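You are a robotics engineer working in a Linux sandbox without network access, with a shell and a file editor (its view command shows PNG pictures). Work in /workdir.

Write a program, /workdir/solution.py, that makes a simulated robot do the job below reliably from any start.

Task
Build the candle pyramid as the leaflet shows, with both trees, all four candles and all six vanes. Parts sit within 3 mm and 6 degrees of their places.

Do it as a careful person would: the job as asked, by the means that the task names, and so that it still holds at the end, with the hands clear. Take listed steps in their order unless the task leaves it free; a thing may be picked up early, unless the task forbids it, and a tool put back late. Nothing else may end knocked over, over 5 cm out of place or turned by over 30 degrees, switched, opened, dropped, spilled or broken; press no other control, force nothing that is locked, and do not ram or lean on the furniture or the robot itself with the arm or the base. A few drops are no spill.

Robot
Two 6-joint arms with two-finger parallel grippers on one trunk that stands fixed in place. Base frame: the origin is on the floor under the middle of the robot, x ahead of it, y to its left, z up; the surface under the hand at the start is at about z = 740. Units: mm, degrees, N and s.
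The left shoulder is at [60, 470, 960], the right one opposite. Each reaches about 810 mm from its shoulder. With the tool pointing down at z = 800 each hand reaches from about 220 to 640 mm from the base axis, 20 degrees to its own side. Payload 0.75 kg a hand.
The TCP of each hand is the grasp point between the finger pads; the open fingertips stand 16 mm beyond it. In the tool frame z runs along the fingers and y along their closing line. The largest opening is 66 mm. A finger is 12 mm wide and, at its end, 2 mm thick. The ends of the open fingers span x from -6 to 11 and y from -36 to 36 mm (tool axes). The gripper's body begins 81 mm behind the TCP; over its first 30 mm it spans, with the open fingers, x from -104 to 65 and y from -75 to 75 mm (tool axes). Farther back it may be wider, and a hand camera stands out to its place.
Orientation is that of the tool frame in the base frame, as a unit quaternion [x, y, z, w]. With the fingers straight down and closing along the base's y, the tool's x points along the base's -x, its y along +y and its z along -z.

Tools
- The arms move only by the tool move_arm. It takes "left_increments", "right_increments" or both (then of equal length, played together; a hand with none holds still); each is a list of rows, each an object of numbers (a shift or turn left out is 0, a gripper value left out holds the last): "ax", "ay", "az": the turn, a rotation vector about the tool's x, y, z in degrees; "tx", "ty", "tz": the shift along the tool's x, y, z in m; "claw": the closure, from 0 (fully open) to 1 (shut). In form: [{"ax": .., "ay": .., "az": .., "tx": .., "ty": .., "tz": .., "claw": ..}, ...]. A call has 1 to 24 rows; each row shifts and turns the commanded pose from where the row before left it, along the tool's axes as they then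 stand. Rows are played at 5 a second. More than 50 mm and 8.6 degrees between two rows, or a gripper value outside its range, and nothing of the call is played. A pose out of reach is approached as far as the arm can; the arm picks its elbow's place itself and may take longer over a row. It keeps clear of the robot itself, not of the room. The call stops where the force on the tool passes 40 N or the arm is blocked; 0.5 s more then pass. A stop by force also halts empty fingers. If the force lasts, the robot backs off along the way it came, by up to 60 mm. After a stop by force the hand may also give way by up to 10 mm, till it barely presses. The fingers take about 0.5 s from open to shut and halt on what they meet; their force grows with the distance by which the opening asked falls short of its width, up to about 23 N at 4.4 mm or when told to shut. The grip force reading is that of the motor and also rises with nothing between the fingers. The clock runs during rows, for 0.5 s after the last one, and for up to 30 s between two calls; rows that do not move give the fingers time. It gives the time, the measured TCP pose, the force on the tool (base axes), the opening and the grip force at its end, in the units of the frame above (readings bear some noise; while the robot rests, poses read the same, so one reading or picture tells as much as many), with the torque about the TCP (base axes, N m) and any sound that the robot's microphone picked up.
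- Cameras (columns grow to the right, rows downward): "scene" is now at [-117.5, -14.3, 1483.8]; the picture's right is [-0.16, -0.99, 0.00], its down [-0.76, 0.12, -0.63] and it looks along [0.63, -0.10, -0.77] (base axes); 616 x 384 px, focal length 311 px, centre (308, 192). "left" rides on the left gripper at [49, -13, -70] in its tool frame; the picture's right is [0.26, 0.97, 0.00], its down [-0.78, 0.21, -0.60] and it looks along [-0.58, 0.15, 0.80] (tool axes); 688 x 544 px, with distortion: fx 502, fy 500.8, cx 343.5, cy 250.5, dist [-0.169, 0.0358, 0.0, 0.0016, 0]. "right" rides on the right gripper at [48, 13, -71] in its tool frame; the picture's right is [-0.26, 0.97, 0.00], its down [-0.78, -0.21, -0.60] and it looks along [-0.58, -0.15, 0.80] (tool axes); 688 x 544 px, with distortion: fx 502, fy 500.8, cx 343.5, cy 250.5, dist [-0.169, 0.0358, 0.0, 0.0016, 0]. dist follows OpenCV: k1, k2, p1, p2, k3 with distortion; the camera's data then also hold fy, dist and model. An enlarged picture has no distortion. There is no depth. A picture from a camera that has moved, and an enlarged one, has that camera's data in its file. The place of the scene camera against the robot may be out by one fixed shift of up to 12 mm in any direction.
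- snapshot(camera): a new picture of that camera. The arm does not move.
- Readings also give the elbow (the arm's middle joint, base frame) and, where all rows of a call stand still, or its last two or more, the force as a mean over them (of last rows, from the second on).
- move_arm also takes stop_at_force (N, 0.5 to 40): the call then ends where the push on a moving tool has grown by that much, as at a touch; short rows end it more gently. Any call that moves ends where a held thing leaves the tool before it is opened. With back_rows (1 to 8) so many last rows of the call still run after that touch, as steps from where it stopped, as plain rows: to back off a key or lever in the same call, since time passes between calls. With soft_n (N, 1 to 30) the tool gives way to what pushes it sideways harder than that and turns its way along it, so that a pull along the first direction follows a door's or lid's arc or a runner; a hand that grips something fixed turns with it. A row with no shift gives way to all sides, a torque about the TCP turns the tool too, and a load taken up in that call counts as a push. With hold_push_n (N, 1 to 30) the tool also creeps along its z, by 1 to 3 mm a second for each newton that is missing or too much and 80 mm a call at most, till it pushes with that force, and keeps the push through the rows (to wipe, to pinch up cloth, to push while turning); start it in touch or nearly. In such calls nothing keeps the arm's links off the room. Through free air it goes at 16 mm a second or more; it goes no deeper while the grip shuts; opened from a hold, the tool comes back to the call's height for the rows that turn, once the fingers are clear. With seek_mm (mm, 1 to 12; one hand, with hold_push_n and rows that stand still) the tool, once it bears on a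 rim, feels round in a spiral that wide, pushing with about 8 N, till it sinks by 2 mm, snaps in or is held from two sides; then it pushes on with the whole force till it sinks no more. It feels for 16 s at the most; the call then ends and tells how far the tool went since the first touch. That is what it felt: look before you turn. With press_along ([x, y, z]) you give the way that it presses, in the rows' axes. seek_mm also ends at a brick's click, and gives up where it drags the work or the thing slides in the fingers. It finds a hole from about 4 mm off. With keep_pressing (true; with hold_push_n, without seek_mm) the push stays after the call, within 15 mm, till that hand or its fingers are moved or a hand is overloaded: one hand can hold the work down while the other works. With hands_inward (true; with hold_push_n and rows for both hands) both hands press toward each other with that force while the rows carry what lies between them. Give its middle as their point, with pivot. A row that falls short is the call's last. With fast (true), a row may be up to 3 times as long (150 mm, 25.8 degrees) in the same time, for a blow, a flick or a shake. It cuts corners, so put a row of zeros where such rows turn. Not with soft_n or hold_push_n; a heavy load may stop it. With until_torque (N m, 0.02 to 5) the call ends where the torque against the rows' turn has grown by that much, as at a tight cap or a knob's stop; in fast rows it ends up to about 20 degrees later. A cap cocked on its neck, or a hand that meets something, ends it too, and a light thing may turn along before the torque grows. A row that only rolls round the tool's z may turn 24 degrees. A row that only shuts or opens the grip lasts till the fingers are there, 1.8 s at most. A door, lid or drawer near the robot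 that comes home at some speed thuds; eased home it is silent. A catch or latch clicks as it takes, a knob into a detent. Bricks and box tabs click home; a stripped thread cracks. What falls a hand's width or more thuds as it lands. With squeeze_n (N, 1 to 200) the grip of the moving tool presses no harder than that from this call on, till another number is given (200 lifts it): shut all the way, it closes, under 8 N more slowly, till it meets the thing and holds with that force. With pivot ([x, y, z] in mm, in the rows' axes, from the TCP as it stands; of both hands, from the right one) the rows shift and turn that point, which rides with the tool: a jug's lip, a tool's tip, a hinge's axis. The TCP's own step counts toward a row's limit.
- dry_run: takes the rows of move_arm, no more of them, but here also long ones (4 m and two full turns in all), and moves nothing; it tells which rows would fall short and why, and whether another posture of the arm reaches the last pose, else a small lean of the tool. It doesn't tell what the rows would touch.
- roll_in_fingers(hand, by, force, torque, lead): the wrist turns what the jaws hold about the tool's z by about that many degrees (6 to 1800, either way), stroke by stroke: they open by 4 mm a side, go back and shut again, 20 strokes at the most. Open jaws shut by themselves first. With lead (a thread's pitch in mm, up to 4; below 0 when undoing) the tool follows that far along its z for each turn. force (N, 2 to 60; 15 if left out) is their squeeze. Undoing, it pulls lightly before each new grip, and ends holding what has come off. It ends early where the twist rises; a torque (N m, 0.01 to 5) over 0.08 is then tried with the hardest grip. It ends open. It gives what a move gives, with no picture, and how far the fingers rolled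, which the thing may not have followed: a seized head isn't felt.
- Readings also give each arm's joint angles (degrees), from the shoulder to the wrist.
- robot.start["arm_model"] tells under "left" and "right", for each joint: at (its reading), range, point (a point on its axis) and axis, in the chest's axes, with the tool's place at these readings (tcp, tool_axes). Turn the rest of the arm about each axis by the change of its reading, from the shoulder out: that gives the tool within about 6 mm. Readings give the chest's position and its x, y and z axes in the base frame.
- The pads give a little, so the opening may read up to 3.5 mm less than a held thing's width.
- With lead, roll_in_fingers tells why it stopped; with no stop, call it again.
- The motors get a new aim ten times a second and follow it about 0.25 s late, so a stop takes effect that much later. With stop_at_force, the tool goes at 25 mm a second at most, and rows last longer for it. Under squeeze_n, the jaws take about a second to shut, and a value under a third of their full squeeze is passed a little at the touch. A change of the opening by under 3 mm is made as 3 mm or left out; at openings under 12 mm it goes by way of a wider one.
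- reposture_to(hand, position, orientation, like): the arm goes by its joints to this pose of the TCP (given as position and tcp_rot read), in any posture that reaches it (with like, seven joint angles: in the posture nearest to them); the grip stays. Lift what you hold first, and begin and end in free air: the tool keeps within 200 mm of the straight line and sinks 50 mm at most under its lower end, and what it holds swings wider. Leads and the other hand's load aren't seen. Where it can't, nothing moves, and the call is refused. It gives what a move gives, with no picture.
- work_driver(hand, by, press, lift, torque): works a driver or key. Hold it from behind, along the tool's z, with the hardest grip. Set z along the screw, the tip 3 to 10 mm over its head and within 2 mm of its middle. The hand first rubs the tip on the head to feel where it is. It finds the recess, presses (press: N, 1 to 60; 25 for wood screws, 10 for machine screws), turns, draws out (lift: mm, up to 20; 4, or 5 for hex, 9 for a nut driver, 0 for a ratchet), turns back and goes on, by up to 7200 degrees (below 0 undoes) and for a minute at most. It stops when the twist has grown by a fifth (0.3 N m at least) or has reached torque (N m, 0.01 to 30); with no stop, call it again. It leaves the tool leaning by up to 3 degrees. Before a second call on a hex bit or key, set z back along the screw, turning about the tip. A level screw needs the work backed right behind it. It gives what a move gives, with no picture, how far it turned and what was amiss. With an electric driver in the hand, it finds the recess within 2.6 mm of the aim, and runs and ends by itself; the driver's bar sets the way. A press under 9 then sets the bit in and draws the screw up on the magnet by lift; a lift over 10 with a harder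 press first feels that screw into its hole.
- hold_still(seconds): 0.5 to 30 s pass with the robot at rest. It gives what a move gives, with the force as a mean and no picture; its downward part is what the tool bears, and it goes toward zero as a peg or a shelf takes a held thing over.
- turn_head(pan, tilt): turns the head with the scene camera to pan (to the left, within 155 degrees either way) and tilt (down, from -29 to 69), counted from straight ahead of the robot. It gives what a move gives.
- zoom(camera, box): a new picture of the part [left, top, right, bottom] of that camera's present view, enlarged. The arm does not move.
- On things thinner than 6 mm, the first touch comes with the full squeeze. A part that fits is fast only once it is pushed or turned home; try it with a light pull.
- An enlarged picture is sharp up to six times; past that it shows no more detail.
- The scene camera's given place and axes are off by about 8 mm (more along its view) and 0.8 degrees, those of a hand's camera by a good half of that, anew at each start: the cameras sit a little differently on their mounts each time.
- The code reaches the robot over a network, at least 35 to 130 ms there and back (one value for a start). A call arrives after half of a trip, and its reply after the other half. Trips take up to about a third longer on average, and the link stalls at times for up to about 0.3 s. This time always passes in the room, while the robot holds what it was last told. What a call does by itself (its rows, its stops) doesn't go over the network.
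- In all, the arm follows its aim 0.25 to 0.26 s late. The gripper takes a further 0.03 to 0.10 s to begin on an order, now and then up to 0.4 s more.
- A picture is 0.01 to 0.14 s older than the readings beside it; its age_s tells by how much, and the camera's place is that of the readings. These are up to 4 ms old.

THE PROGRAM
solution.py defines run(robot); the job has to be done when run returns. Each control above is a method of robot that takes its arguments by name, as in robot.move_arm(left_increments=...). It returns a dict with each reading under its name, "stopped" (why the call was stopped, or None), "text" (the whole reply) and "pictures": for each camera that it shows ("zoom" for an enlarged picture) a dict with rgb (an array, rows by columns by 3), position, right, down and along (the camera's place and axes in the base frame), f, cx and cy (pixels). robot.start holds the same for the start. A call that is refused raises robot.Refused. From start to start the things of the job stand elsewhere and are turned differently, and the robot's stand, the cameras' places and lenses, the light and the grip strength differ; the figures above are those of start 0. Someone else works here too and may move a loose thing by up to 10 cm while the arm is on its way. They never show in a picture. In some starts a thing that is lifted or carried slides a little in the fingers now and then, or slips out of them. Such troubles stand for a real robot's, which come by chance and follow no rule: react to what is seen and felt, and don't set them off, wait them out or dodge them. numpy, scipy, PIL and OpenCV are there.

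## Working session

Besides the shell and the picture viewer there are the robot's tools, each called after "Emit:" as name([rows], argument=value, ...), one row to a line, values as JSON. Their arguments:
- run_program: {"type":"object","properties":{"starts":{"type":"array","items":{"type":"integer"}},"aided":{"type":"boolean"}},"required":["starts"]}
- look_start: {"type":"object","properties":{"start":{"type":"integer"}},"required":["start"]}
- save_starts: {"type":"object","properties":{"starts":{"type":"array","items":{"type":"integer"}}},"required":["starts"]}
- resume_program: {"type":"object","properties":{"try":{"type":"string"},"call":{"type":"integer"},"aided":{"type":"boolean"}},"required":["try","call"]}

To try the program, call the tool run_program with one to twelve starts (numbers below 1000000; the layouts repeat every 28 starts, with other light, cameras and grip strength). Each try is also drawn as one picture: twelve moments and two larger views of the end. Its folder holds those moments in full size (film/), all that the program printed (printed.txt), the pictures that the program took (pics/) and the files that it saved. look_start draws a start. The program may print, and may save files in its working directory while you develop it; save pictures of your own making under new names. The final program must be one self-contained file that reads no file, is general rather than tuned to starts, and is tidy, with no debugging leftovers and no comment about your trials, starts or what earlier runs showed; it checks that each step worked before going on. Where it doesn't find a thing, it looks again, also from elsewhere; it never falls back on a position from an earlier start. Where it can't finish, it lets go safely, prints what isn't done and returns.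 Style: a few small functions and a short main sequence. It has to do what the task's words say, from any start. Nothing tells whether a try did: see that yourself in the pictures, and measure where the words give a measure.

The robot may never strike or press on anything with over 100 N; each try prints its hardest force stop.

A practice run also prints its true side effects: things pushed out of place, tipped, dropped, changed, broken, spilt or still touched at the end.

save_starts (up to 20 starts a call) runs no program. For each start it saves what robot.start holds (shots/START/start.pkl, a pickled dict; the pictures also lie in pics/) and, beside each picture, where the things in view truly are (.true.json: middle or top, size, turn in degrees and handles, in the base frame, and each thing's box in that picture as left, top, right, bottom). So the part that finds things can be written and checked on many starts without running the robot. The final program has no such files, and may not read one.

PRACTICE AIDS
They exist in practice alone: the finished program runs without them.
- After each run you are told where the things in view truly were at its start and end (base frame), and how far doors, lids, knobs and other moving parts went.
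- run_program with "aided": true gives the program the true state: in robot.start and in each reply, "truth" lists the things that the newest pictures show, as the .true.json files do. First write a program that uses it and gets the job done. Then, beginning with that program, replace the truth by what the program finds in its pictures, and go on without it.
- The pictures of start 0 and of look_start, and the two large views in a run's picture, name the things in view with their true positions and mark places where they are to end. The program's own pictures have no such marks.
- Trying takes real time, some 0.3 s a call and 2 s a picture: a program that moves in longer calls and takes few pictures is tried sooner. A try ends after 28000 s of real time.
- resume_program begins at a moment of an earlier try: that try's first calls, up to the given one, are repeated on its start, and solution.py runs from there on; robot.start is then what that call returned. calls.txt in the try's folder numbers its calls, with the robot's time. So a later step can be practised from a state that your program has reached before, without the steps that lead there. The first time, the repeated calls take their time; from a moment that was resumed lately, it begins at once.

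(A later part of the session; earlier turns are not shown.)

View /workdir/pics/a.png

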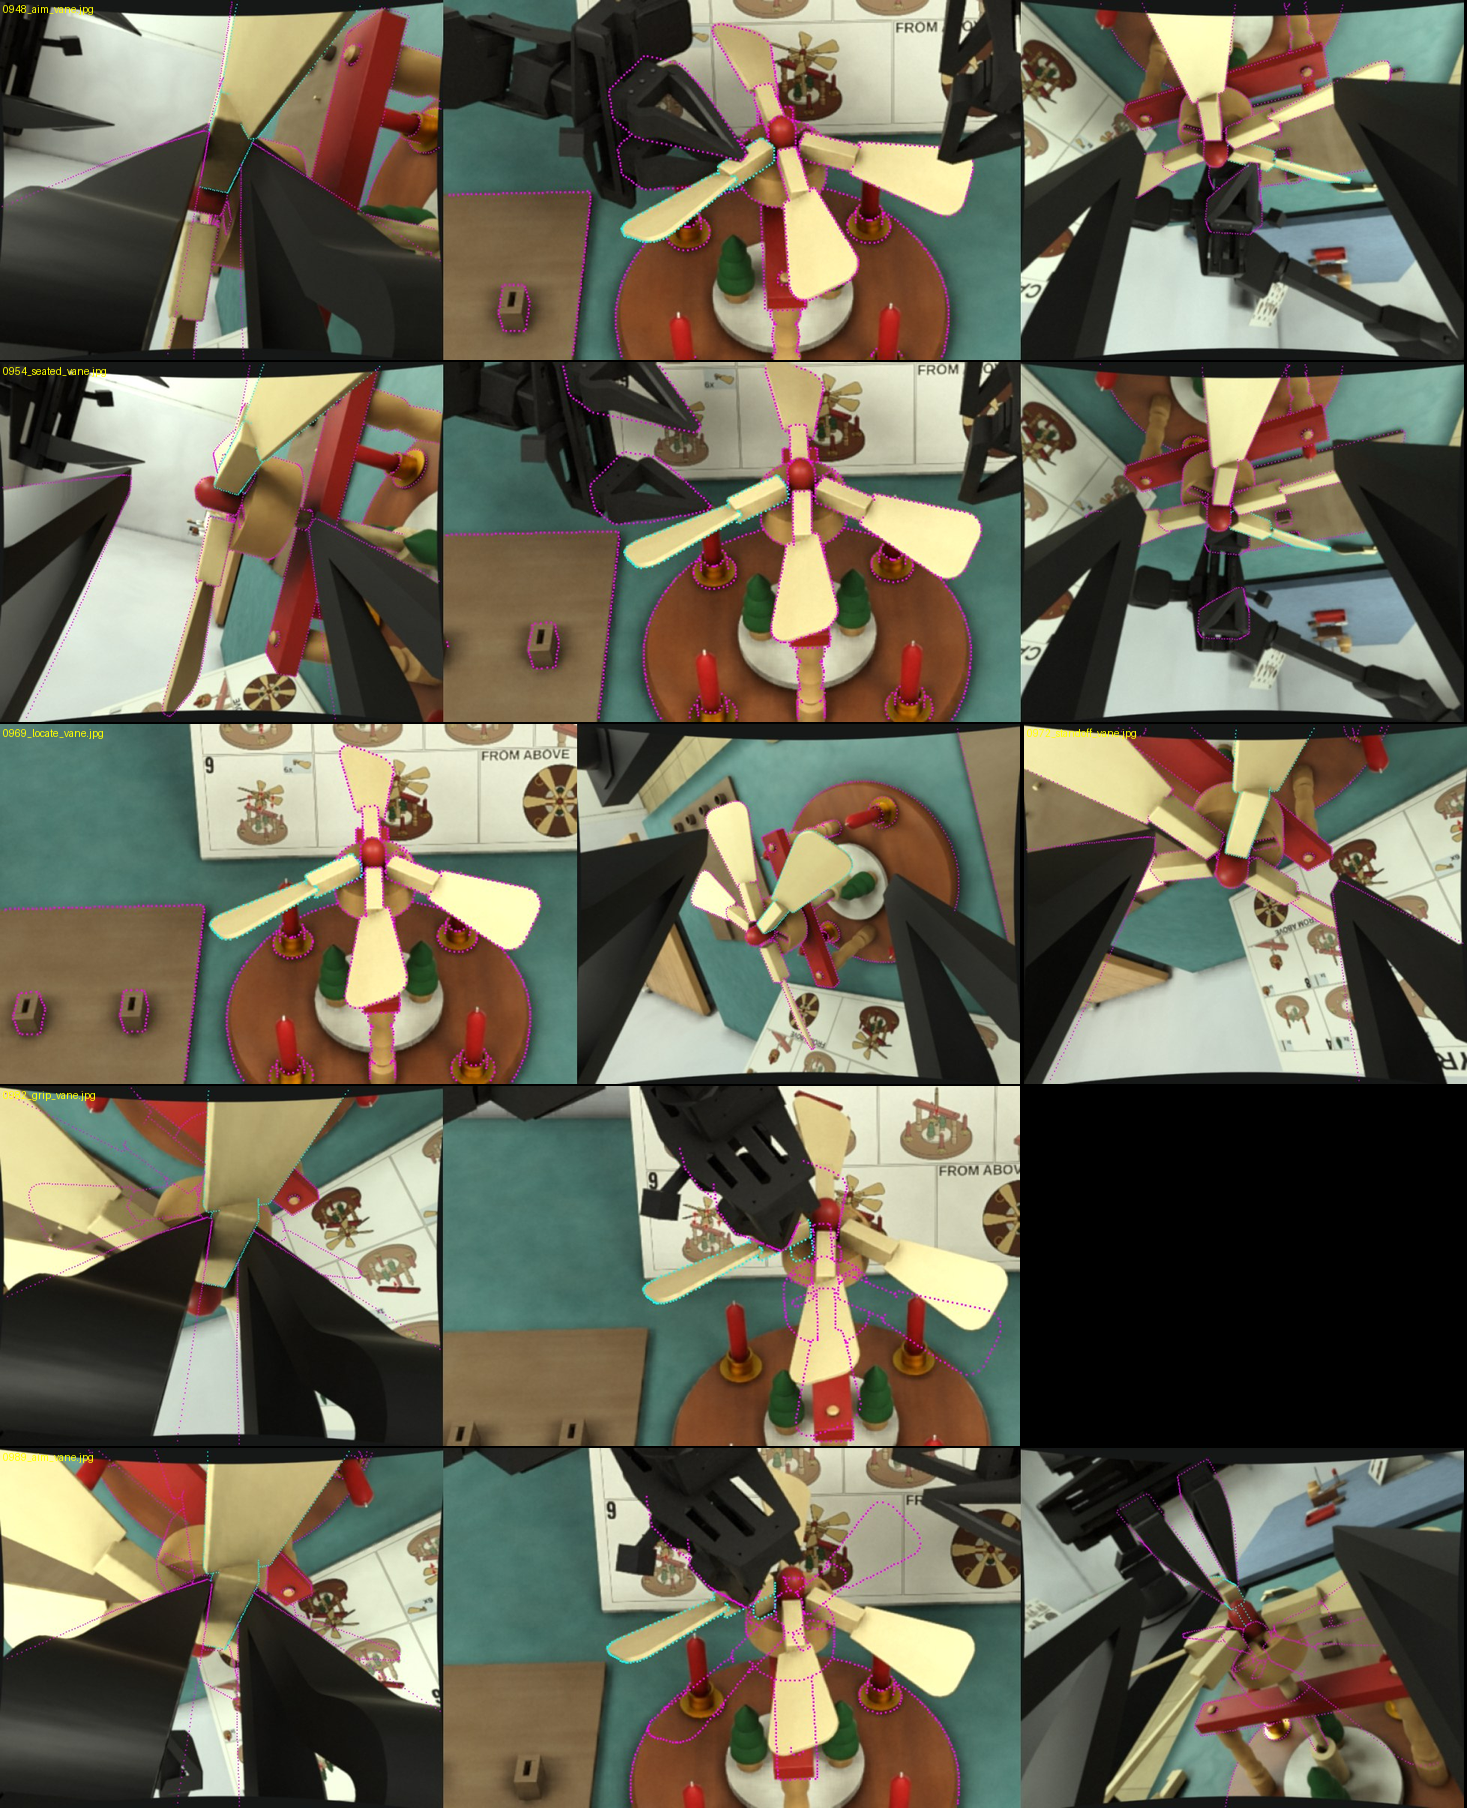

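```bash
cd /workdir && cat src/c_parts.py src/j_plan.py
```

```text
# ---------------------------------------------------------------- the things of the job

# For each material: its mean tone, the spread of that, and how its two colour ratios change with brightness.
COLOURS = [
    (FLOOR, (4.35, -0.41, -0.10), (0.38, 0.055, 0.035), (-0.03, 0.0)),
    (BOARD, (4.12, 0.15, -0.345), (0.30, 0.042, 0.035), (0.0, 0.0)),
    (BASE, (4.05, 0.46, -0.54), (0.30, 0.055, 0.05), (0.0, 0.0)),
    (PALE, (4.80, 0.085, -0.41), (0.25, 0.04, 0.038), (-0.08, 0.17)),
    (WOOD, (4.45, 0.23, -0.58), (0.32, 0.045, 0.042), (-0.05, 0.12)),
    (WHITE, (5.0, -0.03, -0.14), (0.28, 0.035, 0.04), (0.0, 0.05)),
    (RED, (3.8, 1.33, -0.24), (0.36, 0.24, 0.07), (-0.2, 0.0)),
    (GREEN, (3.62, -0.71, -0.69), (0.30, 0.08, 0.08), (-0.1, -0.05)),
    (GREEN, (3.1, -0.37, -0.45), (0.5, 0.08, 0.07), (0.0, 0.0)),
    (BRASS, (3.7, 0.45, -1.3), (0.42, 0.17, 0.2), (-0.15, 0.1)),
    (WALL, (5.0, -0.03, -0.03), (0.3, 0.04, 0.04), (0.0, 0.0)),
    (ROBOT, (3.1, -0.04, -0.04), (0.42, 0.09, 0.08), (0.0, 0.0)),
]

CUPS = [(70.75 * a, 70.75 * b) for a in (1, -1) for b in (1, -1)]
DOWELS = [(75.0, 0.0), (-75.0, 0.0)]
PEGS = [(34.0, 0.0), (-34.0, 0.0)]
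SLOTS = turn("z", np.arange(0, 360, 60)) @ shift(18.7, 0, 25)
CANDLE_HOLDERS = [(x, 0.0) for x in (-99, -33, 33, 99)]
POST_HOLDERS = [(26.0, 170.0), (74.0, 170.0)]
SHAFT_HOLDER = (122.0, 170.0)
VANE_STANDS = [(x, y) for x in (-85, 0, 85) for y in (0, 162)]

# Sections through a finger: the tool's z, the span along x, and the span outward from the grip.
FINGER = np.array([(-73, -20, 20, 6, 30), (-50, -27, 27, 6, 27), (-24, -16.5, 17, 3, 21), (15.5, 1, 6, 0, 2)])


def rod(material, radius, low, high, at=(0.0, 0.0)):
    return Lathe(material, [(0, low), (radius, low), (radius, high), (0, high)], at)


def finger(side):
    return [Block(ROBOT, [(x, side * y, z) for z, *spans in FINGER for x in spans[:2] for y in spans[2:]])]


def vane():
    """The origin lies under the shank, in the middle of the tenon."""
    bend = [(93.1 + 12 * np.cos(a), 10.5 + 12 * np.sin(a)) for a in np.radians(np.linspace(100.5, 0, 6))]
    blade = [(x, side * y, z) for x, y in [(30.4, 11), *bend] for side in (1, -1) for z in (1.35, -1.35)]
    tenon = [(side * x, y, z) for x, z in ((7, 0), (7, -18), (5, -20)) for side in (1, -1) for y in (2, -2)]
    return [box(PALE, (-5.5, 32), (-5.9, 5.9), (0, 13.2)), Block(PALE, tenon),
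            Block(PALE, carry(shift(z=6.6) @ turn("x", 28), blade))]


SHAPES = {
    "base": [Lathe(BASE, [(0, 0), (124.7, 0), (124.7, 11.6), (122.9, 15), (121, 18), (0, 18)]), rod(BRASS, 11.8, 18, 21),
             Lathe(WALL, [(0, 18), (3, 18), (3, 38.5), (2.2, 39.3), (0, 39.3)]),
             *(Lathe(PALE, [(0, 18), (4, 18), (4, 34.6), (3, 35.6), (0, 35.6)], at) for at in DOWELS),
             *(Lathe(BRASS, [(0, 18), (16.8, 18), (16.8, 21), (10.5, 21), (10.5, 35.6), (9, 35.6), (7.5, 34), (7.5, 21),
                             (0, 21)], at) for at in CUPS)],
    "rack": [box(BOARD, (-133.9, 145.8), (-29.7, 292.8), (0, 8)), rod(BOARD, 9.5, 8, 28, SHAFT_HOLDER),
             *(rod(BOARD, 10.5, 8, 22, at) for at in CANDLE_HOLDERS),
             *(rod(PALE, 2.5, 8, 18, (x, 68)) for x in (-99, -33)),
             *(box(BOARD, (x - 5, x + 5), (238, 288), (8, 20)) for x in (-38, 52))],
    "tray": [box(BOARD, (-128.4, 128.4), (-29.7, 292.8), (0, 8)),
             *(box(BOARD, (-8, 8), (-13, 13), (8, 30), shift(*at)) for at in VANE_STANDS)],
    "leaflet": [Block(WHITE, [(x, y, z) for x in (-212, 212) for y, z in ((0, 0), (150, 262), (300, 0))])],
    "turntable": [rod(WHITE, 52, 0, 6), rod(PALE, 11, 6, 46), *(rod(PALE, 3, 6, 18, at) for at in PEGS)],
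    "tree": [rod(WOOD, 10, 0, 14),
             Lathe(GREEN, [(0, 14), (14, 14), (14, 22), (10.5, 28), (12, 28), (12, 36), (8, 42), (9, 42), (9, 51),
                           (0.8, 64), (0, 64)])],
    "post": [Lathe(WOOD, [(0, 0), (9.7, 0), (9.7, 21), (7.2, 25.7), (9.3, 30.3), (7.2, 35.6), (9.1, 52.6), (7.1, 69.4),
                          (9.7, 75.6), (9.7, 100), (4, 100), (4, 114.8), (2.8, 116), (0, 116)])],
    "candle": [Lathe(RED, [(0, 0), (6.9, 0), (6.9, 62), (2.2, 69), (0, 70)])],
    "beam": [box(RED, (-90, 90), (-12.8, 12.8), (0, 12)),
             *(rod(HOLE, r, z - 0.03, z + 0.03, (x, 0)) for x, r in ((-75, 4.2), (0, 6.2), (75, 4.2)) for z in (0, 12))],
    "shaft": [Lathe(PALE, [(0, 0), (4, 0), (4, 18), (6, 18), (6, 103.5), (4, 103.5), (4, 122), (3, 123), (0, 123)])],
    "hub": [Lathe(WOOD, [(0, 0), (29, 0), (29, 24), (28, 25), (0, 25)]),
            Lathe(RED, [(0, 25), (8.9, 25), (8.9, 43.7), (6.2, 48.3), (0, 51)]),
            *(box(HOLE, (-7.6, 7.6), (-3.3, 3.3), (-0.03, 0.03), slot) for slot in SLOTS)],
    "vane": vane(),
    "palm": [box(ROBOT, (-20, 20), (-75, 75), (-99, -73)), box(ROBOT, (-40, 24), (-28, 28), (-200, -86)),
             Block(ROBOT, [(x, y, z) for x, z in ((-40, -115), (-40, -133), (-75, -136), (-115, -116), (-104, -95))
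                           for y in (-25, 25)])],
    "trunk": [box(ROBOT, (-200, 180), (-600, 600), (TABLE, 835)),
              *(rod(ROBOT, 95, 835, 1000, (60, y)) for y in (470, -470))],
    "upper arm": [box(ROBOT, (-30, 80), (-40, 40), (0, 330))],
    "forearm": [box(ROBOT, (-30, 30), (-36, 36), (-20, 320))],
    "left finger": finger(1),
    "right finger": finger(-1),
}

# The leaflet's steps: the part, what carries it, its seats on that, and how deep it sinks into them.
STEPS = {
    "turntable": ("base", [shift(z=21) @ turn("z", 90)], 18.3),
    "tree": ("turntable", [shift(*at, 6) for at in PEGS], 12),
    "post": ("base", [shift(*at, 18) for at in DOWELS], 17.6),
    "candle": ("base", [shift(*at, 21) for at in CUPS], 14.6),
    "beam": ("base", [shift(z=118)], 16),
    "shaft": ("base", [shift(z=45)], 85),
    "hub": ("shaft", [shift(z=103.5)], 19.5),
    "vane": ("hub", SLOTS, 20),
}
GUIDES = {"beam": ("post",), "shaft": ("beam", "turntable")}
SPINNING = "turntable", "hub"


# ---------------------------------------------------------------- choosing grips

PASSING = 3.0
ROUND = turn("z", np.arange(0, 360, 15))
EITHER_WAY = turn("z", [0, 180])


def round_grips(height, leans, bearings=0, depths=0):
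    """Grips across a round section, with the hand leaning from its axis."""
    return chain(turn("z", bearings), shift(z=height), turn("y", 180 - np.array(leans)), shift(z=depths), EITHER_WAY)


def flat_grips(places, tips, leans):
    """Grips on two faces, with the fingertips at some height along the z of each place."""
    leans = np.array(leans)
    heights = tips + 15.5 * np.cos(np.radians(leans)) + 2.5 * np.abs(np.sin(np.radians(leans)))
    return chain(places, shift(z=heights) @ turn("y", 180 - leans), EITHER_WAY @ shift(-3.5))


def grip_families(name):
    """The turns that leave a part the same, and its grips as poses of the hand, width and drawback."""
    leans, steep = np.arange(0, 121, 15), np.arange(-60, 61, 15)
    if name == "turntable":
        rims = chain(turn("z", np.arange(0, 180, 30)), shift(52, 0, 3) @ turn("y", 90) @ turn("z", 90))
        return EITHER_WAY, [(round_grips(37, leans[:6], np.arange(0, 180, 15)), 22, 0),
                            (flat_grips(rims, -22, [-30, 0, 30]), 6, 1)]
    if name == "hub":
        rims = chain(turn("z", [0, 30]), shift(29, 0, 12.5) @ turn("y", 90) @ turn("z", 90))
        return ROUND[::4], [(round_grips(41.5, leans[:3], [0, 15, 30, 45]), 17.8, 0),
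                            (round_grips(38.5, leans[3:6], [0, 15, 30, 45]), 17.8, 0),
                            (flat_grips(rims, -17, [-30, 0, 30]), 25, 1), (round_grips(6, [135, 160, 180], [0, 30]), 58, 2)]
    if name == "beam":
        return chain(EITHER_WAY, shift(z=6) @ turn("x", [0, 180]) @ shift(z=-6)), [
            (flat_grips(shift(x), tips, angles), 25.6, (x / 80) ** 3 + tips / 8) for tips in (0.5, 3, 5.5)
            for x, angles in ((0, steep), (25, steep), (50, steep), (72, steep[:5]), (84, [-38, -49, -60]))]
    if name == "vane":
        blade = shift(z=6.6) @ turn("x", 28 + 90)
        return np.eye(4)[None], [
            *((flat_grips(shift(x, 0, 6.6) @ turn("x", [roll, roll + 180]), tips, angles), width, 0.6 + tips / 12)
              for roll, width in ((0, 11.8), (90, 13.2)) for tips in (-7, -3.5, -1)
              for x, angles in ((4, steep), (11, steep[:8]), (19, steep[:6]))),
            *((chain(blade @ shift(80), turn("y", np.arange(150, 391, 20)), shift(z=-depth), EITHER_WAY), 2.7, depth / 30)
              for depth in (2, 14))]
    sections = {"tree": [(18, 28, 0), (47, 18, 1.5), (6, 20, 1)],
                "candle": [(10, 13.8, 0.2), (24, 13.8, 0.2), (42, 13.8, 0), (56, 13.8, 0.1)],
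                "post": [(10.5, 19.4, 0.3), (88, 19.4, 0)],
                "shaft": [(35, 12, 0.2), (65, 12, 0.1), (96, 12, 0), (114, 8, 0.4)]}
    return ROUND, [(round_grips(height, angles, 0, depth), width, drawback + (depth / 12) ** 2)
                   for height, width, drawback in sections[name]
                   for angles, depth in ((leans, 0), (leans[:5], -6), (leans[3:], -11.5))]


def askew(grips):
    """Ways to pinch the end of the beam at an angle, so that it swings about a corner into line with the pads.

    Each is the number of a grip, the beam's swing, the width to open for and the drawback.
    """
    for k, grip in enumerate(grips):
        x, _, z = carry(grip, [3.5, 0, 15.5])
        for angle in (-36, -29, -22, -15, 15, 22, 29, 36) if x > 70 else ():
            side, slope = np.sign(angle), np.tan(np.radians(abs(angle)))
            span = 25.6 * np.hypot(1, slope) + (90 - x) * slope
            if span < WIDEST - 7 and z + (90 - x) * (-grip[2, 2] - 0.35) < 14 - 3 * slope:
                yield k, shift(90, -12.8 * side) @ turn("z", angle) @ shift(-90, side * span / 2), span, 0.5 + 3 * slope


def crowding(room, least):
    """The cost of coming so near to something."""
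    return np.where(room > least, 2.5 * np.maximum(1 - (room - least) / 8, 0) ** 3, np.inf)


@functools.cache
class Grips:
    """All ways to hold a kind of part, as poses of the hand in the part's frame."""

    def __init__(self, name):
        self.symmetries, families = grip_families(name)
        poses = np.vstack([family[0] for family in families])
        widths, drawbacks = (np.concatenate([np.full(len(f[0]), f[k], float) for f in families]) for k in (1, 2))
        part, back = [Body(name, SHAPES[name], np.eye(4))], shift(z=-np.arange(0, 50, 8.0))[:, None]
        fits = gaps(part, poses, hand_balls(widths), 2, -np.inf) > -0.4
        fits &= gaps(part, poses @ back, hand_balls(widths + 8), 3, -np.inf).min(0) > 1.5
        slant = angle_between(carry(poses, [(49, 0, -70)])[:, 0] - part[0].middle, UP)
        drawbacks += 1.5 * np.maximum(1 - slant / 36, 0) * (name in ("tree", "candle", "post", "shaft"))
        self.poses, self.widths, self.drawbacks = poses[fits], widths[fits], drawbacks[fits]
        self.turned = self.symmetries[:, None] @ self.poses
        ways_in = [(k, np.eye(4), width, 0.0) for k, width in enumerate(self.widths)]
        self.ways_in = [np.array(column) for column in zip(*ways_in, *(askew(self.poses) if name == "beam" else ()))]

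    def passing_from(self, grip, width):
        """For each turn and grip, the cost of taking the part so from a hand that holds it."""
        takers = inverse(grip) @ self.turned
        cost = np.where(takers[..., 2, 2] < 0.5, PASSING + 2 * np.maximum(takers[..., 2, 2], 0) + self.drawbacks, np.inf)
        cost[np.linalg.norm(takers[..., :3, 3], axis=-1) < 18] = np.inf
        ok = np.isfinite(cost)
        balls = hand_balls(np.broadcast_to(self.widths + 12, ok.shape)[ok])
        room = gaps(gripper_bodies(width + 10), takers[ok], balls, 30, -np.inf)
        cost[ok] += crowding(room / 2.5, 1.5)
        return cost

    def passing(self):
        return np.array([self.passing_from(grip, width).min(0) for grip, width in zip(self.poses, self.widths)])


def distrust(part, grips):
    """The cost of grips for being like those that have failed on a part."""
    return sum(2.0 * np.all(np.abs(grips - failed) < (0.45, 0.45, 0.45, 9), (-1, -2)) for failed in part.failed_grips)


def glare(arm, hands):
    """The cost of a hand's camera looking up into the light."""
    return np.maximum(hands[..., 2, :3] @ arm.mount[:3, 2] + 0.5, 0)


def station(arm, hands, widths, rise, obstacles, extra=0.0):
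    """The cost of gripping or letting go at each pose of the hand, and the best opening for it.

    Of the poses that differ only in their first index, the dearer ones are not checked and are given up.
    """
    stops = np.stack([hands, hands @ shift(z=-18), hands @ shift(z=-STANDOFF), shift(z=rise / 2) @ hands, shift(z=rise) @ hands])
    joints = arm.true.joints_for(stops)
    least, widths = 2 * awkwardness(joints).max(0) + 3 * glare(arm, hands) + extra, np.broadcast_to(widths, hands.shape[:-2])
    costs, openings, ranks = np.full(least.shape, np.inf), np.zeros(least.shape), least.argsort(0).argsort(0)
    for batch in range(14):
        for margin, drawback in ((16, 0), (8, 0.7)):
            due = (ranks >= 2 ** batch - 1) & (ranks < 2 ** (batch + 1) - 1) & (least + drawback < costs.min(0) - 0.05)
            if due.any():
                opening = np.minimum(widths[due] + margin, WIDEST)
                room = gaps(obstacles, hands[due], hand_balls(widths[due]), 9)
                for stop in joints:
                    room = np.minimum(room, room_at(arm, stop[due], hand_balls(opening), obstacles, 9))
                cost = least[due] + drawback + crowding(room, 0.8)
                openings[due], costs[due] = np.where(cost < costs[due], opening, openings[due]), np.minimum(cost, costs[due])
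    return costs, openings


def placing(world, arm, part, seats, grips, widths):
    """For each seat and turn of the part, and each grip, the cost of setting it in and the opening to let go with."""
    hands = chain([seat.pose for seat in seats], Grips(part.name).symmetries)[:, None] @ grips
    eyes, feet = (inverse(hands) @ world.head.pose)[..., :3, 3], inverse(grips)[..., :3, 3]
    hidden = screened(gripper_bodies(WIDEST)[:1], feet, eyes)
    leverage = (np.linalg.norm(grips[..., :2, 3], axis=-1) / 36) ** 3
    return station(arm, hands, widths, STEPS[part.name][2] + HOVER, world.fixed(part), 0.6 * hidden + leverage)


def onward_costs(world, part, seats):
    """For each arm and grip, the cost of getting the part into a seat: directly, then with ever more passes."""
    grips = Grips(part.name)
    costs = {arm: placing(world, arm, part, seats, grips.poses, grips.widths)[0].min(0) for arm in world.arms}
    while True:
        yield costs
        costs = {arm: np.minimum(costs[arm], (grips.passing + costs[arm.other]).min(1)) for arm in world.arms}


def pick_plan(world, parts, seats):
    """The cheapest way to pick up one of some parts: its cost, the part, the arm, the hand's pose on the part before
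    and after it shuts, the grip's width and the opening.
    """
    grips, plans = Grips(parts[0].name), []
    numbers, swings, spans, drawbacks = grips.ways_in
    hands = chain(grips.symmetries, swings @ grips.poses[numbers])
    for passes, onward in zip(range(3), onward_costs(world, parts[0], seats)):
        for part, arm in itertools.product(parts, world.arms):
            extra = np.resize(drawbacks + (grips.drawbacks + onward[arm])[numbers], len(hands)) + distrust(part, hands)
            cost, openings = station(arm, part.pose @ hands, np.resize(spans, len(hands)), world.headroom(part),
                                     world.fixed(part), extra)
            k = cost.argmin()
            at = k // len(numbers), numbers[k % len(numbers)]
            plans.append((cost[k], part, arm, hands[k], grips.turned[at], grips.widths[at[1]], openings[k]))
        if cheapest(plans)[0] < PASSING * (passes + 1):
            break
    return cheapest(plans)


def place_plan(world, arm, seats):
    """The cheapest way to set the held part in: its cost, the seat, the part's turn in it and the opening."""
    cost, openings = placing(world, arm, arm.load, seats, inverse(arm.load.local), arm.opening + 1.5)
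    k, turns = cost.argmin(), Grips(arm.load.name).symmetries
    return cost[k, 0], seats[k // len(turns)], turns[k % len(turns)], openings[k, 0]


def meetings(world, giver):
    """Poses of a hand for passing its part on, well over the table and the things on it, with the cost of each."""
    places = shift(*np.meshgrid([300, 360, 420, 480], [-240, -160, -80, 0, 80, 160, 240], TABLE + np.array([130, 200, 270])))
    hands = places.reshape(-1, 1, 4, 4) @ np.eye(4)[None].repeat(500, 0)
    hands[..., :3, :3] = Rotation.random(hands[..., 0, 0].size, 0).as_matrix().reshape(hands[..., :3, :3].shape)
    joints = giver.true.joints_for(np.stack([hands, hands @ shift(z=-STANDOFF)]))
    cost = awkwardness(joints).max(0) + np.abs(joints[0] - giver.joints).mean(-1) / 150 + glare(giver, hands)
    hands, joints, cost = hands[cost < 1.2], joints[:, cost < 1.2], cost[cost < 1.2]
    under = carry(hands, giver.load.local[:3, 3])[:, 0]
    cost += (under[:, 2] - TABLE) / 400 + np.maximum(1 - inset(world.top, under) / 120, 0)
    cost += np.maximum(1 - np.linalg.norm((under - world.one("base").position)[:, :2], axis=1) / 200, 0)
    return hands, joints, cost


def clear_meeting(world, giver, mine, theirs, opening):
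    """Whether both arms have room at these joint angles."""
    bodies = Stance(giver, mine[0] - giver.errors, giver.opening).bodies
    return (room_at(giver, mine, burden(giver, 16), world.fixed(giver.load), 35).min() >= 35
            and room_at(giver.other, theirs, hand_balls(opening), world.fixed(giver.load), 35).min() >= 35
            and room_at(giver.other, theirs, hand_balls(opening), bodies[3:], 35).min() >= 35)


def pass_plan(world, giver, onward, limit):
    """The cheapest way under a limit to pass the held part on: its cost, the giver's joints, the new grip, its width."""
    part, taker, grips, plans = giver.load, giver.other, Grips(giver.load.name), []
    costs = grips.passing_from(inverse(part.local), giver.opening + 1.5) + onward[taker] + distrust(part, grips.turned)
    choices = [np.unravel_index(k, costs.shape) for k in np.argsort(costs, None)[:25] if costs.flat[k] < limit]
    hands, mine, efforts = meetings(world, giver) if choices else [None] * 3
    for at in choices:
        grip, width = grips.turned[at], grips.widths[at[1]]
        theirs = taker.true.joints_for(hands @ part.local @ grip @ shift(z=[0, -STANDOFF])[:, None])
        cost = costs[at] + (efforts + awkwardness(theirs).max(0) + glare(taker, hands @ part.local @ grip)) / 2
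        for k in np.argsort(cost)[:40]:
            if cost[k] < min(limit, cheapest(plans)[0]) and clear_meeting(world, giver, mine[:, k], theirs[:, k], width + 14):
                plans.append((cost[k], mine[0, k], grip, width))
    return cheapest(plans)


def hook_plan(world, part):
    """The cheapest way to draw a part nearer with shut fingertips set behind it: its cost, the arm, its pose, the pull."""
    arm = min(world.arms, key=lambda arm: np.linalg.norm(part.centre - arm.true.shoulder[:3, 3]))
    outward = shift(*part.centre[:2], TABLE) @ turn("z", heading(part.centre - arm.true.shoulder[:3, 3]))
    span, plans = np.arange(-part.radius - 30, part.radius + 35, 5), []
    tips = chain(outward, shift(*np.meshgrid(span, span, np.arange(3, 28, 3))))
    tips = tips[gaps([part], tips, np.zeros((1, 4))) > 2.5]
    for aside in (-7, 7):
        tips = tips[gaps([part], tips, np.array([(-x, aside, 5, 0) for x in range(10, 36, 5)])) < 0]
    leans = chain(turn("z", np.arange(-40, 41, 20)), turn("y", 180 - np.array([15, 28, 40, 50])), EITHER_WAY @ shift(-3.5, 0, -16))
    for length in (25, 40, 55):
        free = tips[gaps(world.fixed(part), tips, np.array([(-x, 0, 0, 0) for x in range(0, length + 36, 5)])) > 1.5]
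        hands, pull = chain(free, leans), -length * outward[:3, 0]
        hands = hands[np.abs(gaps([part], hands, hand_balls(0)[HAND_BALLS[:, 2] > -15], 5, -np.inf) - 2) < 1.5]
        joints = arm.true.joints_for(shift(*np.array([LIFT * UP, 0 * UP, pull / 2, pull, pull + LIFT * UP]).T)[:, None] @ hands)
        cost = awkwardness(joints).max(0) + carry(hands, [3.5, 0, 16])[:, 0] @ (outward[:3, 0] + 4 * UP) / 30 - length / 15
        some = np.argsort(cost)[:min(1500, np.isfinite(cost).sum())]
        cost = cost[some] + crowding(room_at(arm, joints[:, some], hand_balls(0), world.fixed(part)).min(0), 0.8)
        plans += [(cost.min(), arm, hands[some[cost.argmin()]], pull)] if len(some) else []
    return cheapest(plans)


def aside_plan(world, arm):
    """The cheapest way to lay the held part on a free piece of the table: its cost, the hand's pose, the opening."""
    part, spots = arm.load, chain(shift(*np.meshgrid(range(260, 661, 40), range(-640, 641, 40), TABLE + 20)))
    spots = spots[(inset(world.top, spots[:, :3, 3]) > part.radius + 25)]
    room = gaps(world.fixed(part), spots, np.zeros((1, 4)), part.radius + 40, -np.inf)
    spots = spots[np.argsort(np.abs(np.linalg.norm((spots - arm.true.shoulder)[:, :2, 3], axis=1) - 430) / 4 - room)[:6]]
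    turns = chain(ROUND[::2], turn("y", [0, 90, 180, 270]), turn("z", np.arange(0, 360, 30)), shift(*-part.middle))
    heights = 3 - carry(turns, part.corners)[..., 2].min(1)
    hands = chain(spots, shift(z=heights - 20) @ turns, inverse(part.local))
    toppling = np.resize(heights / 15 * (turns[:, 2, 2] < 0.9), len(hands))
    cost, openings = station(arm, hands, arm.opening + 1.5, LIFT, world.fixed(part), toppling)
    return cost.min(), hands[cost.argmin()], openings[cost.argmin()]
```

```bash
cd /workdir && cat src/g_route.py src/h_world.py
```

```text
# ---------------------------------------------------------------- moving without touching

STANDOFF, LIFT, HOVER = 50.0, 35.0, 18.0


def finger_balls():
    """Balls (x, y, z, radius) that fill a finger."""
    balls, z = [], 14.5
    while z > -70:
        left, right, inner, outer = (np.interp(z, FINGER[:, 0], column) for column in FINGER[:, 1:].T)
        radius = (outer - inner) / 2
        count = int((right - left - 2 * radius) / max(1.4 * radius, 3)) + 2
        balls += [(x, inner + radius, z, radius) for x in np.linspace(left + radius, right - radius, count)]
        z -= max(1.1 * radius, 3)
    return np.array(balls)


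FINGER_BALLS = finger_balls()
PALM_BALLS = np.array([*((x, y, -86, 18) for x in (-8, 8) for y in np.linspace(-63, 63, 7)),
                       *((x, y, -83, 15) for x in (32, 52) for y in (-13, 13)),
                       (-12, 0, -110, 36), (0, 0, -150, 39), (0, 0, -195, 40), (-60, 0, -120, 31), (-90, 0, -114, 31)])
HAND_BALLS = np.vstack([FINGER_BALLS, FINGER_BALLS * [1, -1, 1, 1], PALM_BALLS])
SPREADING = np.outer(np.repeat([0.5, -0.5, 0], [len(FINGER_BALLS), len(FINGER_BALLS), len(PALM_BALLS)]), [0, 1, 0, 0])
FOREARM_BALLS = np.array([(0, 0, z, 44) for z in range(60, 281, 44)])


def hand_balls(opening):
    return HAND_BALLS + np.multiply.outer(opening, SPREADING)


def body_balls(body, pose):
    """Small balls that cover a body at a pose."""
    axes = [np.linspace(a, b, int((b - a) / 7) + 2) for a, b in zip(body.corners.min(0) + 2, body.corners.max(0) - 2)]
    points = np.stack(np.meshgrid(*axes), -1).reshape(-1, 3)
    points = points[np.min([solid.distance(points) for solid in body.solids], 0) < 2]
    return np.c_[carry(pose, points), np.full(len(points), 2.5)]


def burden(arm, wider=0.0):
    """Balls that cover a hand and what it holds."""
    load = [] if arm.load is None else [body_balls(arm.load, arm.load.local)]
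    return np.vstack([hand_balls(arm.opening + wider), *load])


def room_at(arm, joints, balls, obstacles, limit=15.0):
    """The free room round the balls of a hand and its forearm, for each set of joint angles."""
    poses = arm.true.links(joints)
    return np.minimum(gaps(obstacles, poses[-1], balls, limit), gaps(obstacles, poses[2], FOREARM_BALLS, limit))


def awkwardness(joints):
    """Grows from zero as joints come near the ends of their ranges; endless beyond them."""
    spare = np.minimum(joints - LOWEST_JOINTS, HIGHEST_JOINTS - joints)
    cost = np.sum(np.maximum(1 - spare / [20, 8, 22, 70, 22, 50], 0) ** 2, -1)
    return np.where(np.all(spare > 0, -1), cost, np.inf)


def ways_round(start, goal):
    """Paths in joint angles: the straight one, then ever higher and more crooked ones."""
    yield [goal]
    rise, chance = np.array([0, -1.0, 0, 0, 0, 0]), np.random.default_rng(0)
    for lift in (5, 10, 17, 25, 35):
        yield [(start + goal) / 2 + lift * rise, goal]
        yield [start + lift * rise, goal]
        yield [goal + lift * rise, goal]
        yield [start + lift * rise, goal + lift * rise, goal]
    for wide in np.linspace(5, 30, 60):
        yield [*(q + 20 * rise + wide * chance.normal(size=6) * [0.5, 0.5, 0.7, 1, 1, 1] for q in (start, goal)), goal]


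def route(arm, start, goal, balls, obstacles, margin):
    """A path that keeps the margin from all obstacles, except as far as its ends are nearer to them."""
    ends = room_at(arm, np.array([start, goal]), balls, obstacles, margin)
    for path in ways_round(start, goal):
        if len(path) > 1 and not np.isfinite(awkwardness(np.array(path[:-1]))).all():
            continue
        steps = np.vstack([np.linspace(a, b, int(np.abs(b - a) @ [10, 10, 8, 4, 4, 2] / 14) + 2)
                           for a, b in zip([start, *path], path)])
        tips = arm.true.tool(steps)[:, :3, 3]
        needed = np.minimum(*(end - 2 + 0.3 * np.linalg.norm(tips - tip, axis=1) for end, tip in zip(ends, tips[[0, -1]])))
        needed = np.minimum(needed, margin - 0.1)
        if all(np.all(room_at(arm, steps[k::4], balls, obstacles, margin) >= needed[k::4]) for k in range(min(4, len(steps)))):
            return path
    raise Trouble(f"there is no free way for the {arm.side} arm")


def viewpoints(arm, point, distance, obstacles, margin):
    """Joint angles with free room round them from which the hand's camera looks at a point."""
    cameras = chain(shift(*point), turn("z", np.arange(0, 360, 24)), turn("y", 180 - np.array([8, 22, 36, 50, 64])),
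                    turn("z", np.arange(0, 360, 30)), turn("x", 4) @ shift(z=-distance))
    joints = arm.true.joints_for(cameras @ inverse(arm.mount))
    joints = joints[awkwardness(joints) < 0.25]
    return joints[room_at(arm, joints, hand_balls(WIDEST), obstacles, margin) >= margin] if len(joints) else joints


# ---------------------------------------------------------------- the world as the cameras see it

TABLE_COLOUR = np.array([68.0, 104.0, 95.0])
FLAT = spread([8, 8, 0.6], [0.15, 0.15, 3])
FACING = turn("z", np.arange(-120, -59, 4))
LANDMARKS = "base", "rack", "tray", "candle", "post", "shaft"


def table_gain(rgb):
    """What a camera's colours must be multiplied by so that the table has its true colour, if it is in view."""
    pixels = rgb[::3, ::3].reshape(-1, 3).astype(float)
    light, red, blue = tones(pixels).T
    table = (light > 3.9) & (red < -0.2) & (red > -0.75) & (blue < 0.12) & (blue > -0.35)
    return TABLE_COLOUR / np.median(pixels[table], 0) if table.mean() > 0.06 else None


class World:
    """The robot and all that it knows of the things on the table."""

    def __init__(self, robot):
        self.robot, reply = robot, robot.turn_head(pan=0, tilt=50)
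        self.arms = [Arm(robot, side, reply, self.shoot(side)) for side in SIDES]
        self.arms[0].other, self.arms[1].other = self.arms[::-1]
        self.view = self.shoot("scene")
        self.head = Frame(camera_pose(self.view))
        self.gains = {name: [] for name in ("scene", *SIDES)}
        self.trunk, self.things, self.top = Body("trunk", SHAPES["trunk"], np.eye(4)), [], None
        for arm in self.arms:
            arm.follow([arm.joints - [0, 10, 0, 0, 0, 0], arm.rest])

    def shoot(self, camera):
        return self.robot.snapshot(camera=camera)["pictures"][camera]

    def add(self, name, pose, parent=None):
        self.things.append(Body(name, SHAPES[name], pose, parent))
        return self.things[-1]

    def forget(self, part):
        self.things = [thing for thing in self.things if not thing.rides_on(part)]

    def riders(self, body):
        return [thing for thing in self.things if thing.rides_on(body)]

    def all(self, *names):
        return [thing for thing in self.things if thing.name in names]

    def loose(self, *names):
        return [part for part in self.all(*names) if part.seat is None and all(part is not arm.load for arm in self.arms)]

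    def holders(self):
        return [arm for arm in self.arms if arm.load is not None]

    def one(self, name):
        return self.all(name)[0]

    def fixed(self, *left_out):
        return [thing for thing in self.things if thing not in left_out] + [self.trunk]

    def obstacles(self, arm):
        return self.fixed(arm.load) + arm.other.stance.bodies

    def develop(self, name, shot, camera, wide=True):
        gain = table_gain(shot["rgb"]) if wide and len(self.gains[name]) < 9 else None
        self.gains[name] += [] if gain is None else [gain]
        return Picture(shot, camera, np.median(self.gains[name] or [np.ones(3)], 0),
                       [body for arm in self.arms for body in (arm.stance.gripper if name == arm.side else arm.stance.bodies)])

    def hand_picture(self, arm):
        return self.develop(arm.side, self.shoot(arm.side), arm.stance.camera)

    def zoom(self, middle, f):
        """An enlarged shot of the scene camera round a direction, given as its slopes."""
        size = np.array(self.view["rgb"].shape[1::-1])
        half = size / 2 * max(self.view["f"] / f, 1 / 6)
        centre = np.clip(np.array([self.view["cx"], self.view["cy"]]) + self.view["f"] * np.array(middle), half, size - half)
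        return self.robot.zoom(camera="scene", box=np.rint([*centre - half, *centre + half]).astype(int).tolist())["pictures"]["zoom"]

    def scene_picture(self, point, height):
        """A picture of the scene camera that shows so many mm round a point."""
        seen = carry(inverse(self.head.pose), point)
        shot = self.zoom(seen[:2] / seen[2], len(self.view["rgb"]) * np.linalg.norm(seen) / height)
        return self.develop("scene", shot, Frame(inverse(camera_pose(self.view)) @ camera_pose(shot), self.head), False)

    def survey(self):
        """A sharp picture of the whole table, put together from enlarged ones."""
        def lens(f, cx, cy, **_):
            return np.array([[f, 0, cx - 0.5], [0, f, cy - 0.5], [0, 0, 1]])

        whole = dict(f=1100.0, cx=1090.0, cy=370.0, rgb=np.zeros((720, 2180, 3), np.uint8))
        tiles = [self.zoom((u, v), 1250) for u in (-0.7, -0.235, 0.235, 0.7) for v in (-0.16, 0.13)]
        for shot in [self.shoot("scene"), *tiles]:
            warp = lens(**shot) @ (inverse(camera_pose(shot)) @ camera_pose(self.view))[:3, :3] @ np.linalg.inv(lens(**whole))
            cv2.warpPerspective(shot["rgb"], warp, (2180, 720), whole["rgb"], cv2.INTER_LINEAR | cv2.WARP_INVERSE_MAP,
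                                cv2.BORDER_TRANSPARENT)
        return self.develop("scene", whole, self.head)

    def travel(self, arm, joints, margin=25.0):
        path = route(arm, arm.joints, joints, burden(arm), self.obstacles(arm), margin)
        arm.stance.drift = np.zeros(6)
        arm.follow(path, stride=42.0 if arm.load is None else 28.0)
        arm.check_load()

    def headroom(self, part):
        """How far a part has to be lifted to come clear of all else."""
        lifts = np.arange(LIFT, 130, 10)
        return lifts[gaps(self.fixed(part), shift(z=lifts), body_balls(part, part.pose), 8).argmax()]

    def back_off(self, arm):
        """Draws a hand that is close to something straight up or, if it is empty and that gives more room, back."""
        steps = np.linspace(0, 45 if arm.load is None else self.headroom(arm.load), 6)
        ways = np.stack([shift(z=steps) @ arm.pose, arm.pose @ shift(z=-steps)])
        rooms = gaps(self.obstacles(arm), ways, burden(arm)) - 100 * np.isnan(arm.joints_at(ways)).any(-1)
        if rooms[0, 0] < 12:
            arm.line(ways[np.argmax(rooms.sum(1) + [90 * (arm.load is not None), 0]), -1], stride=5.0, free=False)

    def park(self, arm):
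        if np.abs(arm.rest - arm.joints).max() > 6:
            self.travel(arm, arm.rest)


def table_top(picture):
    """The outline of the table."""
    table = cv2.morphologyEx(np.uint8(picture.chances()[..., FLOOR] > 0.5), cv2.MORPH_OPEN, np.ones((7, 7)))
    contour = max(cv2.findContours(table, cv2.RETR_EXTERNAL, cv2.CHAIN_APPROX_SIMPLE)[0], key=cv2.contourArea)
    return ConvexHull(picture.on_level(cv2.convexHull(contour)[:, 0], TABLE)[:, :2]).equations


def find_fixture(world, search, name, turns):
    """Finds one of the large things that stand flat on the table."""
    body = Body(name, SHAPES[name], np.eye(4))
    found = []
    for seed in search.seeds(body.solids[0].material, 45, 3):
        found += search.poses(body, turns, np.r_[seed[:2], TABLE], 150, 1)
    if not found:
        raise Trouble(f"the {name} is not in sight")
    return found


def set_down(world, picture, name, pose):
    body = world.add(name, pose)
    return agreement(fit([picture], [body], world.things, [Loose(body, FLAT)], (14, 8, 4, 2)))[0]


def find_fixtures(world, picture):
    """Finds the base, the leaflet and the two boards, with the parts that stand in the rack's holders."""
    world.top = table_top(picture)
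    search = Search(picture, [], 3, world.top)
    for name, turns in (("base", turn("z", np.arange(0, 180, 4))), ("leaflet", FACING)):
        set_down(world, picture, name, best(find_fixture(world, search, name, turns))[1])
        search.explain(world.things[-1])
    boards = [(score, pose, name) for name in ("rack", "tray") for score, pose in find_fixture(world, search, name, FACING)]
    pairs = [(a, b) for a in boards for b in boards
             if a[2] == "rack" and b[2] == "tray" and np.linalg.norm(a[1][:3, 3] - b[1][:3, 3]) > 240]
    if not pairs:
        raise Trouble("the boards are not in sight")
    for _, pose, name in max(pairs, key=lambda pair: pair[0][0] + pair[1][0]):
        set_down(world, picture, name, pose)
    rack, = world.all("rack")
    for name, holders in (("candle", CANDLE_HOLDERS), ("post", POST_HOLDERS), ("shaft", [SHAFT_HOLDER])):
        for at in holders:
            world.add(name, shift(*at, 8.0), rack).sure = True


def absorb_view(world, calibration):
    """Takes a picture with a hand whose place is still in doubt, and improves the arm's calibration with it."""
    arm, first, landmarks = calibration.arm, len(calibration.stances) < 3, world.all(*LANDMARKS)
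    picture, stance = world.hand_picture(arm), arm.stance
    outlines = [Outline(picture, body, world.things) for body in landmarks if in_view(picture, body)]
    stance.camera.pose = nudged(stance.camera.pose, line_up(picture, outlines, *((75, 7) if first else (30, 2)))[0])
    loose = Loose(stance.camera, spread(15, 3))
    share, count = agreement(fit([picture], landmarks, world.things, [loose], (12, 8, 4, 2)))
    if share > 0.45 and count > 60:
        calibration.add(stance, stance.camera.pose, np.r_[1.5, 1.5, 1.5, 0.25, 0.25, 0.25] + loose.doubt)
        return [picture]
    stance.update()
    return []


def look_around(world, calibration):
    """Looks at the base and the nearer board from many sides."""
    arm, (base,), pictures, used = calibration.arm, world.all("base"), [], [calibration.arm.joints]
    board = min(world.all("rack", "tray"), key=lambda body: np.linalg.norm(body.centre - arm.true.shoulder[:3, 3]))
    between = (base.centre + board.centre) / 2
    for point in [base.centre, between, base.centre, board.centre, between] * 3:
        choices = viewpoints(arm, point, 330, world.obstacles(arm), 70 if len(pictures) < 3 else 45)
        if len(choices) and len(pictures) < 9:
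            novelty = np.linalg.norm((choices[:, None] - used) * [1, 1.5, 1.5, 1, 1, 0.5], axis=2).min(1)
            used.append(choices[np.argmax(novelty)])
            world.travel(arm, used[-1], 45)
            pictures += absorb_view(world, calibration)
    world.park(arm)
    if len(pictures) < 4:
        raise Trouble(f"the {arm.side} camera does not see the base")
    return pictures


def reconcile(world, calibrations, pictures):
    """Fits both arms, the scene camera and the fixtures to all pictures, trusting the arms' model more and more."""
    drifts = []
    for calibration in calibrations:
        for stance, (camera, _) in calibration.stances.items():
            drifts.append(Drift(stance, None))
            drifts[-1].move(offset(camera @ inverse(stance.camera.local), stance.pose))
    unknowns = [*calibrations, *drifts, Loose(world.head, spread(12, 1)),
                *(Loose(body, FLAT) for body in world.all("base", "rack", "tray"))]
    for looseness, width in ((4, 18), (4, 10), (1.5, 6), (0.6, 4), (0.25, 3), (0.25, 2)):
        for drift in drifts:
            drift.covariance = spread(looseness, looseness / 5)
        outlines = fit(pictures, world.all(*LANDMARKS), world.things, unknowns, [width])
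    return agreement(outlines)[0]


def calibrate(world, survey):
    """Learns where the hands and the cameras truly are."""
    calibrations = [Calibration(arm) for arm in world.arms]
    return reconcile(world, calibrations, [survey] + [p for each in calibrations for p in look_around(world, each)])
```

```bash
cd /workdir && sed -n '/STATE vane4/,/vane try 3/p' runs/033_start91/out.txt | sed -e 's/  */ /g' | cut -c1-150; echo; sed -n '/beam try 1/,/STATE beam/p' runs/033_start91/out.txt | grep -v feed| sed -e 's/  */ /g' | cut -c1-250; ls runs/033_start91/ov/*.jpg | tail -3; cat dev/of.py
```

```text
STATE vane4 call 1060
vane try 1 call 1060 cpu 441
 pick vane cost 8.2 left at [ 22. -12. 7.] lean 27 width 13.2 open 29 skew 0
 standoff share 0.97 moved [ 0. 0. 0.3 0.1 0.1 -0. ]
 feed settle miss [-0.1 0.8 -1.3 -0.1 -0.1 0. ]
 feed aim 4.9 miss [ 1.2 1.4 -4.5 -0.1 -0.1 0. ] F [ 0.1 -3.2 4.3]
 feed aim 2.4 miss [ 0.8 0.9 -1.7 -0.2 -0.1 -0. ] F [ 0.4 -2.9 4.6]
 feed aim -0.0 miss [ 0.1 0.5 0.1 -0. -0.1 -0.1] F [ 0. -4.6 3.8]
 grasp miss [-0.4 0.3 0.9 0. 0.1 0.1] opening 13.0 width 13.2
 in hand share 0.90 moved [ 0.3 -0. 0.5 -0.6 0.2 0.5] opening 13.0
 pass cost 7.4 direct inf (array([82., 1., 7.]), array([420., -80., 870.]))
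Setback: there is no free way for the left arm
vane try 2 call 1075 cpu 447
Setback: there is no free way for the left arm
vane try 3 call 1075 cpu 448

beam try 1 call 554 cpu 219
 identify beam share 0.99 merit 1994/1608 at [ 619.7 -348.7 759.8] tilt 7
 pick beam cost 3.4 right at [28. 0. 17.] lean 21 width 25.6 open 42 skew 0
 standoff share 0.98 moved [-0. 0. 0.1 0.1 0.4 0. ]
 grasp miss [-0.4 0.1 -0.1 -0. 0. -0. ] opening 25.0 width 25.6
Setback: the right arm was stopped: stopped in row 8 (right hand): the held thing left the tool; the commanded pose is now the measured one
beam try 2 call 570 cpu 225
 found beam area 4419 at [ 627. -348. 754.] tilt 10
 identify beam share 0.99 merit 1958/1593 at [ 621.3 -344. 760.4] tilt 7
 pick beam cost 3.6 right at [47. -0. 13.] lean 36 width 25.6 open 42 skew 0
 standoff share 0.90 moved [ 0.1 0.1 0.1 -0.2 -0.8 -0. ]
 grasp miss [ 0.4 -0.2 1.7 0.1 -0.1 0.1] opening 25.0 width 25.6
 in hand share 0.94 moved [0.1 0.1 0.1 0.4 2. 0.1] opening 25.0
 pass cost 3.7 direct inf (array([ 3., 0., -5.]), array([ 480., -160., 1010.]))
 in hand share 0.69 moved [-0. -0.1 1. 0.6 0.1 0.6] opening 25.0
 meeting share 0.93 drift [ 1.2 -1.4 -0.6 0. 0.1 -0. ]
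 grasp miss [-0.3 0.5 -1. 0.1 0. -0. ] opening 25.2 width 25.6
 in hand share 0.88 moved [ 1.3 -0.1 0.4 0.3 -0.1 -0.2] opening 25.2
 place cost 0.0 left open 43
 in hand share 0.89 moved [-1.3 0.2 2.1 0.3 -0.3 0.2] opening 25.2
 aim all 0.92 share 0.95 carrier 0.85 in hand [-0.1 0.1 0.8 0.6 -0.1 -0.1] seat [-0.1 -0.3 -0. 0. 0.1 0. ] drift [ 0.4 -0. 0.2 0. -0. -0. ]
 attempt 0 short -0.3
 in hand share 0.93 moved [-0.3 0.1 0.3 -0.1 0.2 0.1] opening 25.2
 aim all 0.90 share 0.91 carrier 0.86 in hand [-0.3 -0. 0. -0.2 0.4 0.1] seat [ 0.4 -0.5 -0. 0.1 0.1 0. ] drift [ 0.1 -0.2 0.2 0.1 0. -0. ]
 before release off seat [ 0.6 -0.8 -0.2 -0.2 -0.1 -0.1] misfit 0.38
 after release share 0.95 off seat [ 0.4 -0.4 -0.4 -0.3 0.2 0.1]
STATE beam1 call 646
runs/033_start91/ov/1060_seated_vane.jpg
runs/033_start91/ov/1065_standoff_vane.jpg
runs/033_start91/ov/1075_grip_vane.jpg
"offline: current source + saved situations"
import glob,sys,os,time,pickle,json
from PIL import Image
exec(compile(''.join(open(f).read() for f in sorted(glob.glob('/workdir/src/*.py')))+open('/workdir/dev/rec.py').read(),'/tmp/src_all.py','exec'),globals())
open('/tmp/src_all.py','w').write(''.join(open(f).read() for f in sorted(glob.glob('/workdir/src/*.py')))+open('/workdir/dev/rec.py').read())
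_show=show
def show(*a,**k): pass
def sit(pat):
    return _U(open(sorted(glob.glob('/workdir/runs/'+pat+'*.pkl'))[0],'rb')).load()
def truth(s): return [t for t in (lambda j: j if isinstance(j,list) else j['things'])(json.load(open(f'/workdir/shots/{s%28}/pics/000_scene.true.json')))]
def draw(pic,outlines,scale=1,crop=None,gain=1.3):
    im=np.clip(pic.rgb*gain,0,255).astype(np.uint8)
    if scale!=1: im=cv2.resize(im,None,fx=scale,fy=scale,interpolation=cv2.INTER_CUBIC)
    allp=[]
    for o in outlines:
        if o.picture is not pic: continue
        px=o.pixels(); allp.append(px); lim=np.hypot(1.1,0.3*pic.scale(o.body.centre))
        for p,mm,ww,h in zip(px,o.misses(),o.weight,o.hidden):
            c=(0,255,0) if ww>0 and abs(mm)<lim else (255,255,0) if h else (255,0,255) if ww==0 else (0,160,255)
            q=np.rint((p+0.5)*scale-0.5).astype(int)
            if 0<=q[0]<im.shape[1]-1 and 0<=q[1]<im.shape[0]-1: im[q[1]:q[1]+2,q[0]:q[0]+2]=c
    if crop and allp:
        P=np.vstack(allp)*scale; a=np.maximum(P.min(0)-crop,0).astype(int); b=(P.max(0)+crop).astype(int); im=im[a[1]:b[1],a[0]:b[0]]
    return im
def sheet(ims,out='/workdir/pics/a.png',width=1900,maxh=1200):
    x=y=h=0; pos=[]
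    for im in ims:
        if x+im.shape[1]>width and x: x=0;y+=h;h=0
        pos.append((x,y)); x+=im.shape[1]+2; h=max(h,im.shape[0]+2)
    W=max(p[0]+i.shape[1] for p,i in zip(pos,ims)); M=Image.new('RGB',(W,y+h))
    for p,i in zip(pos,ims): M.paste(Image.fromarray(i),p)
    if M.height>maxh: M=M.resize((int(M.width*maxh/M.height),maxh),Image.LANCZOS)
    M.save(out)
```

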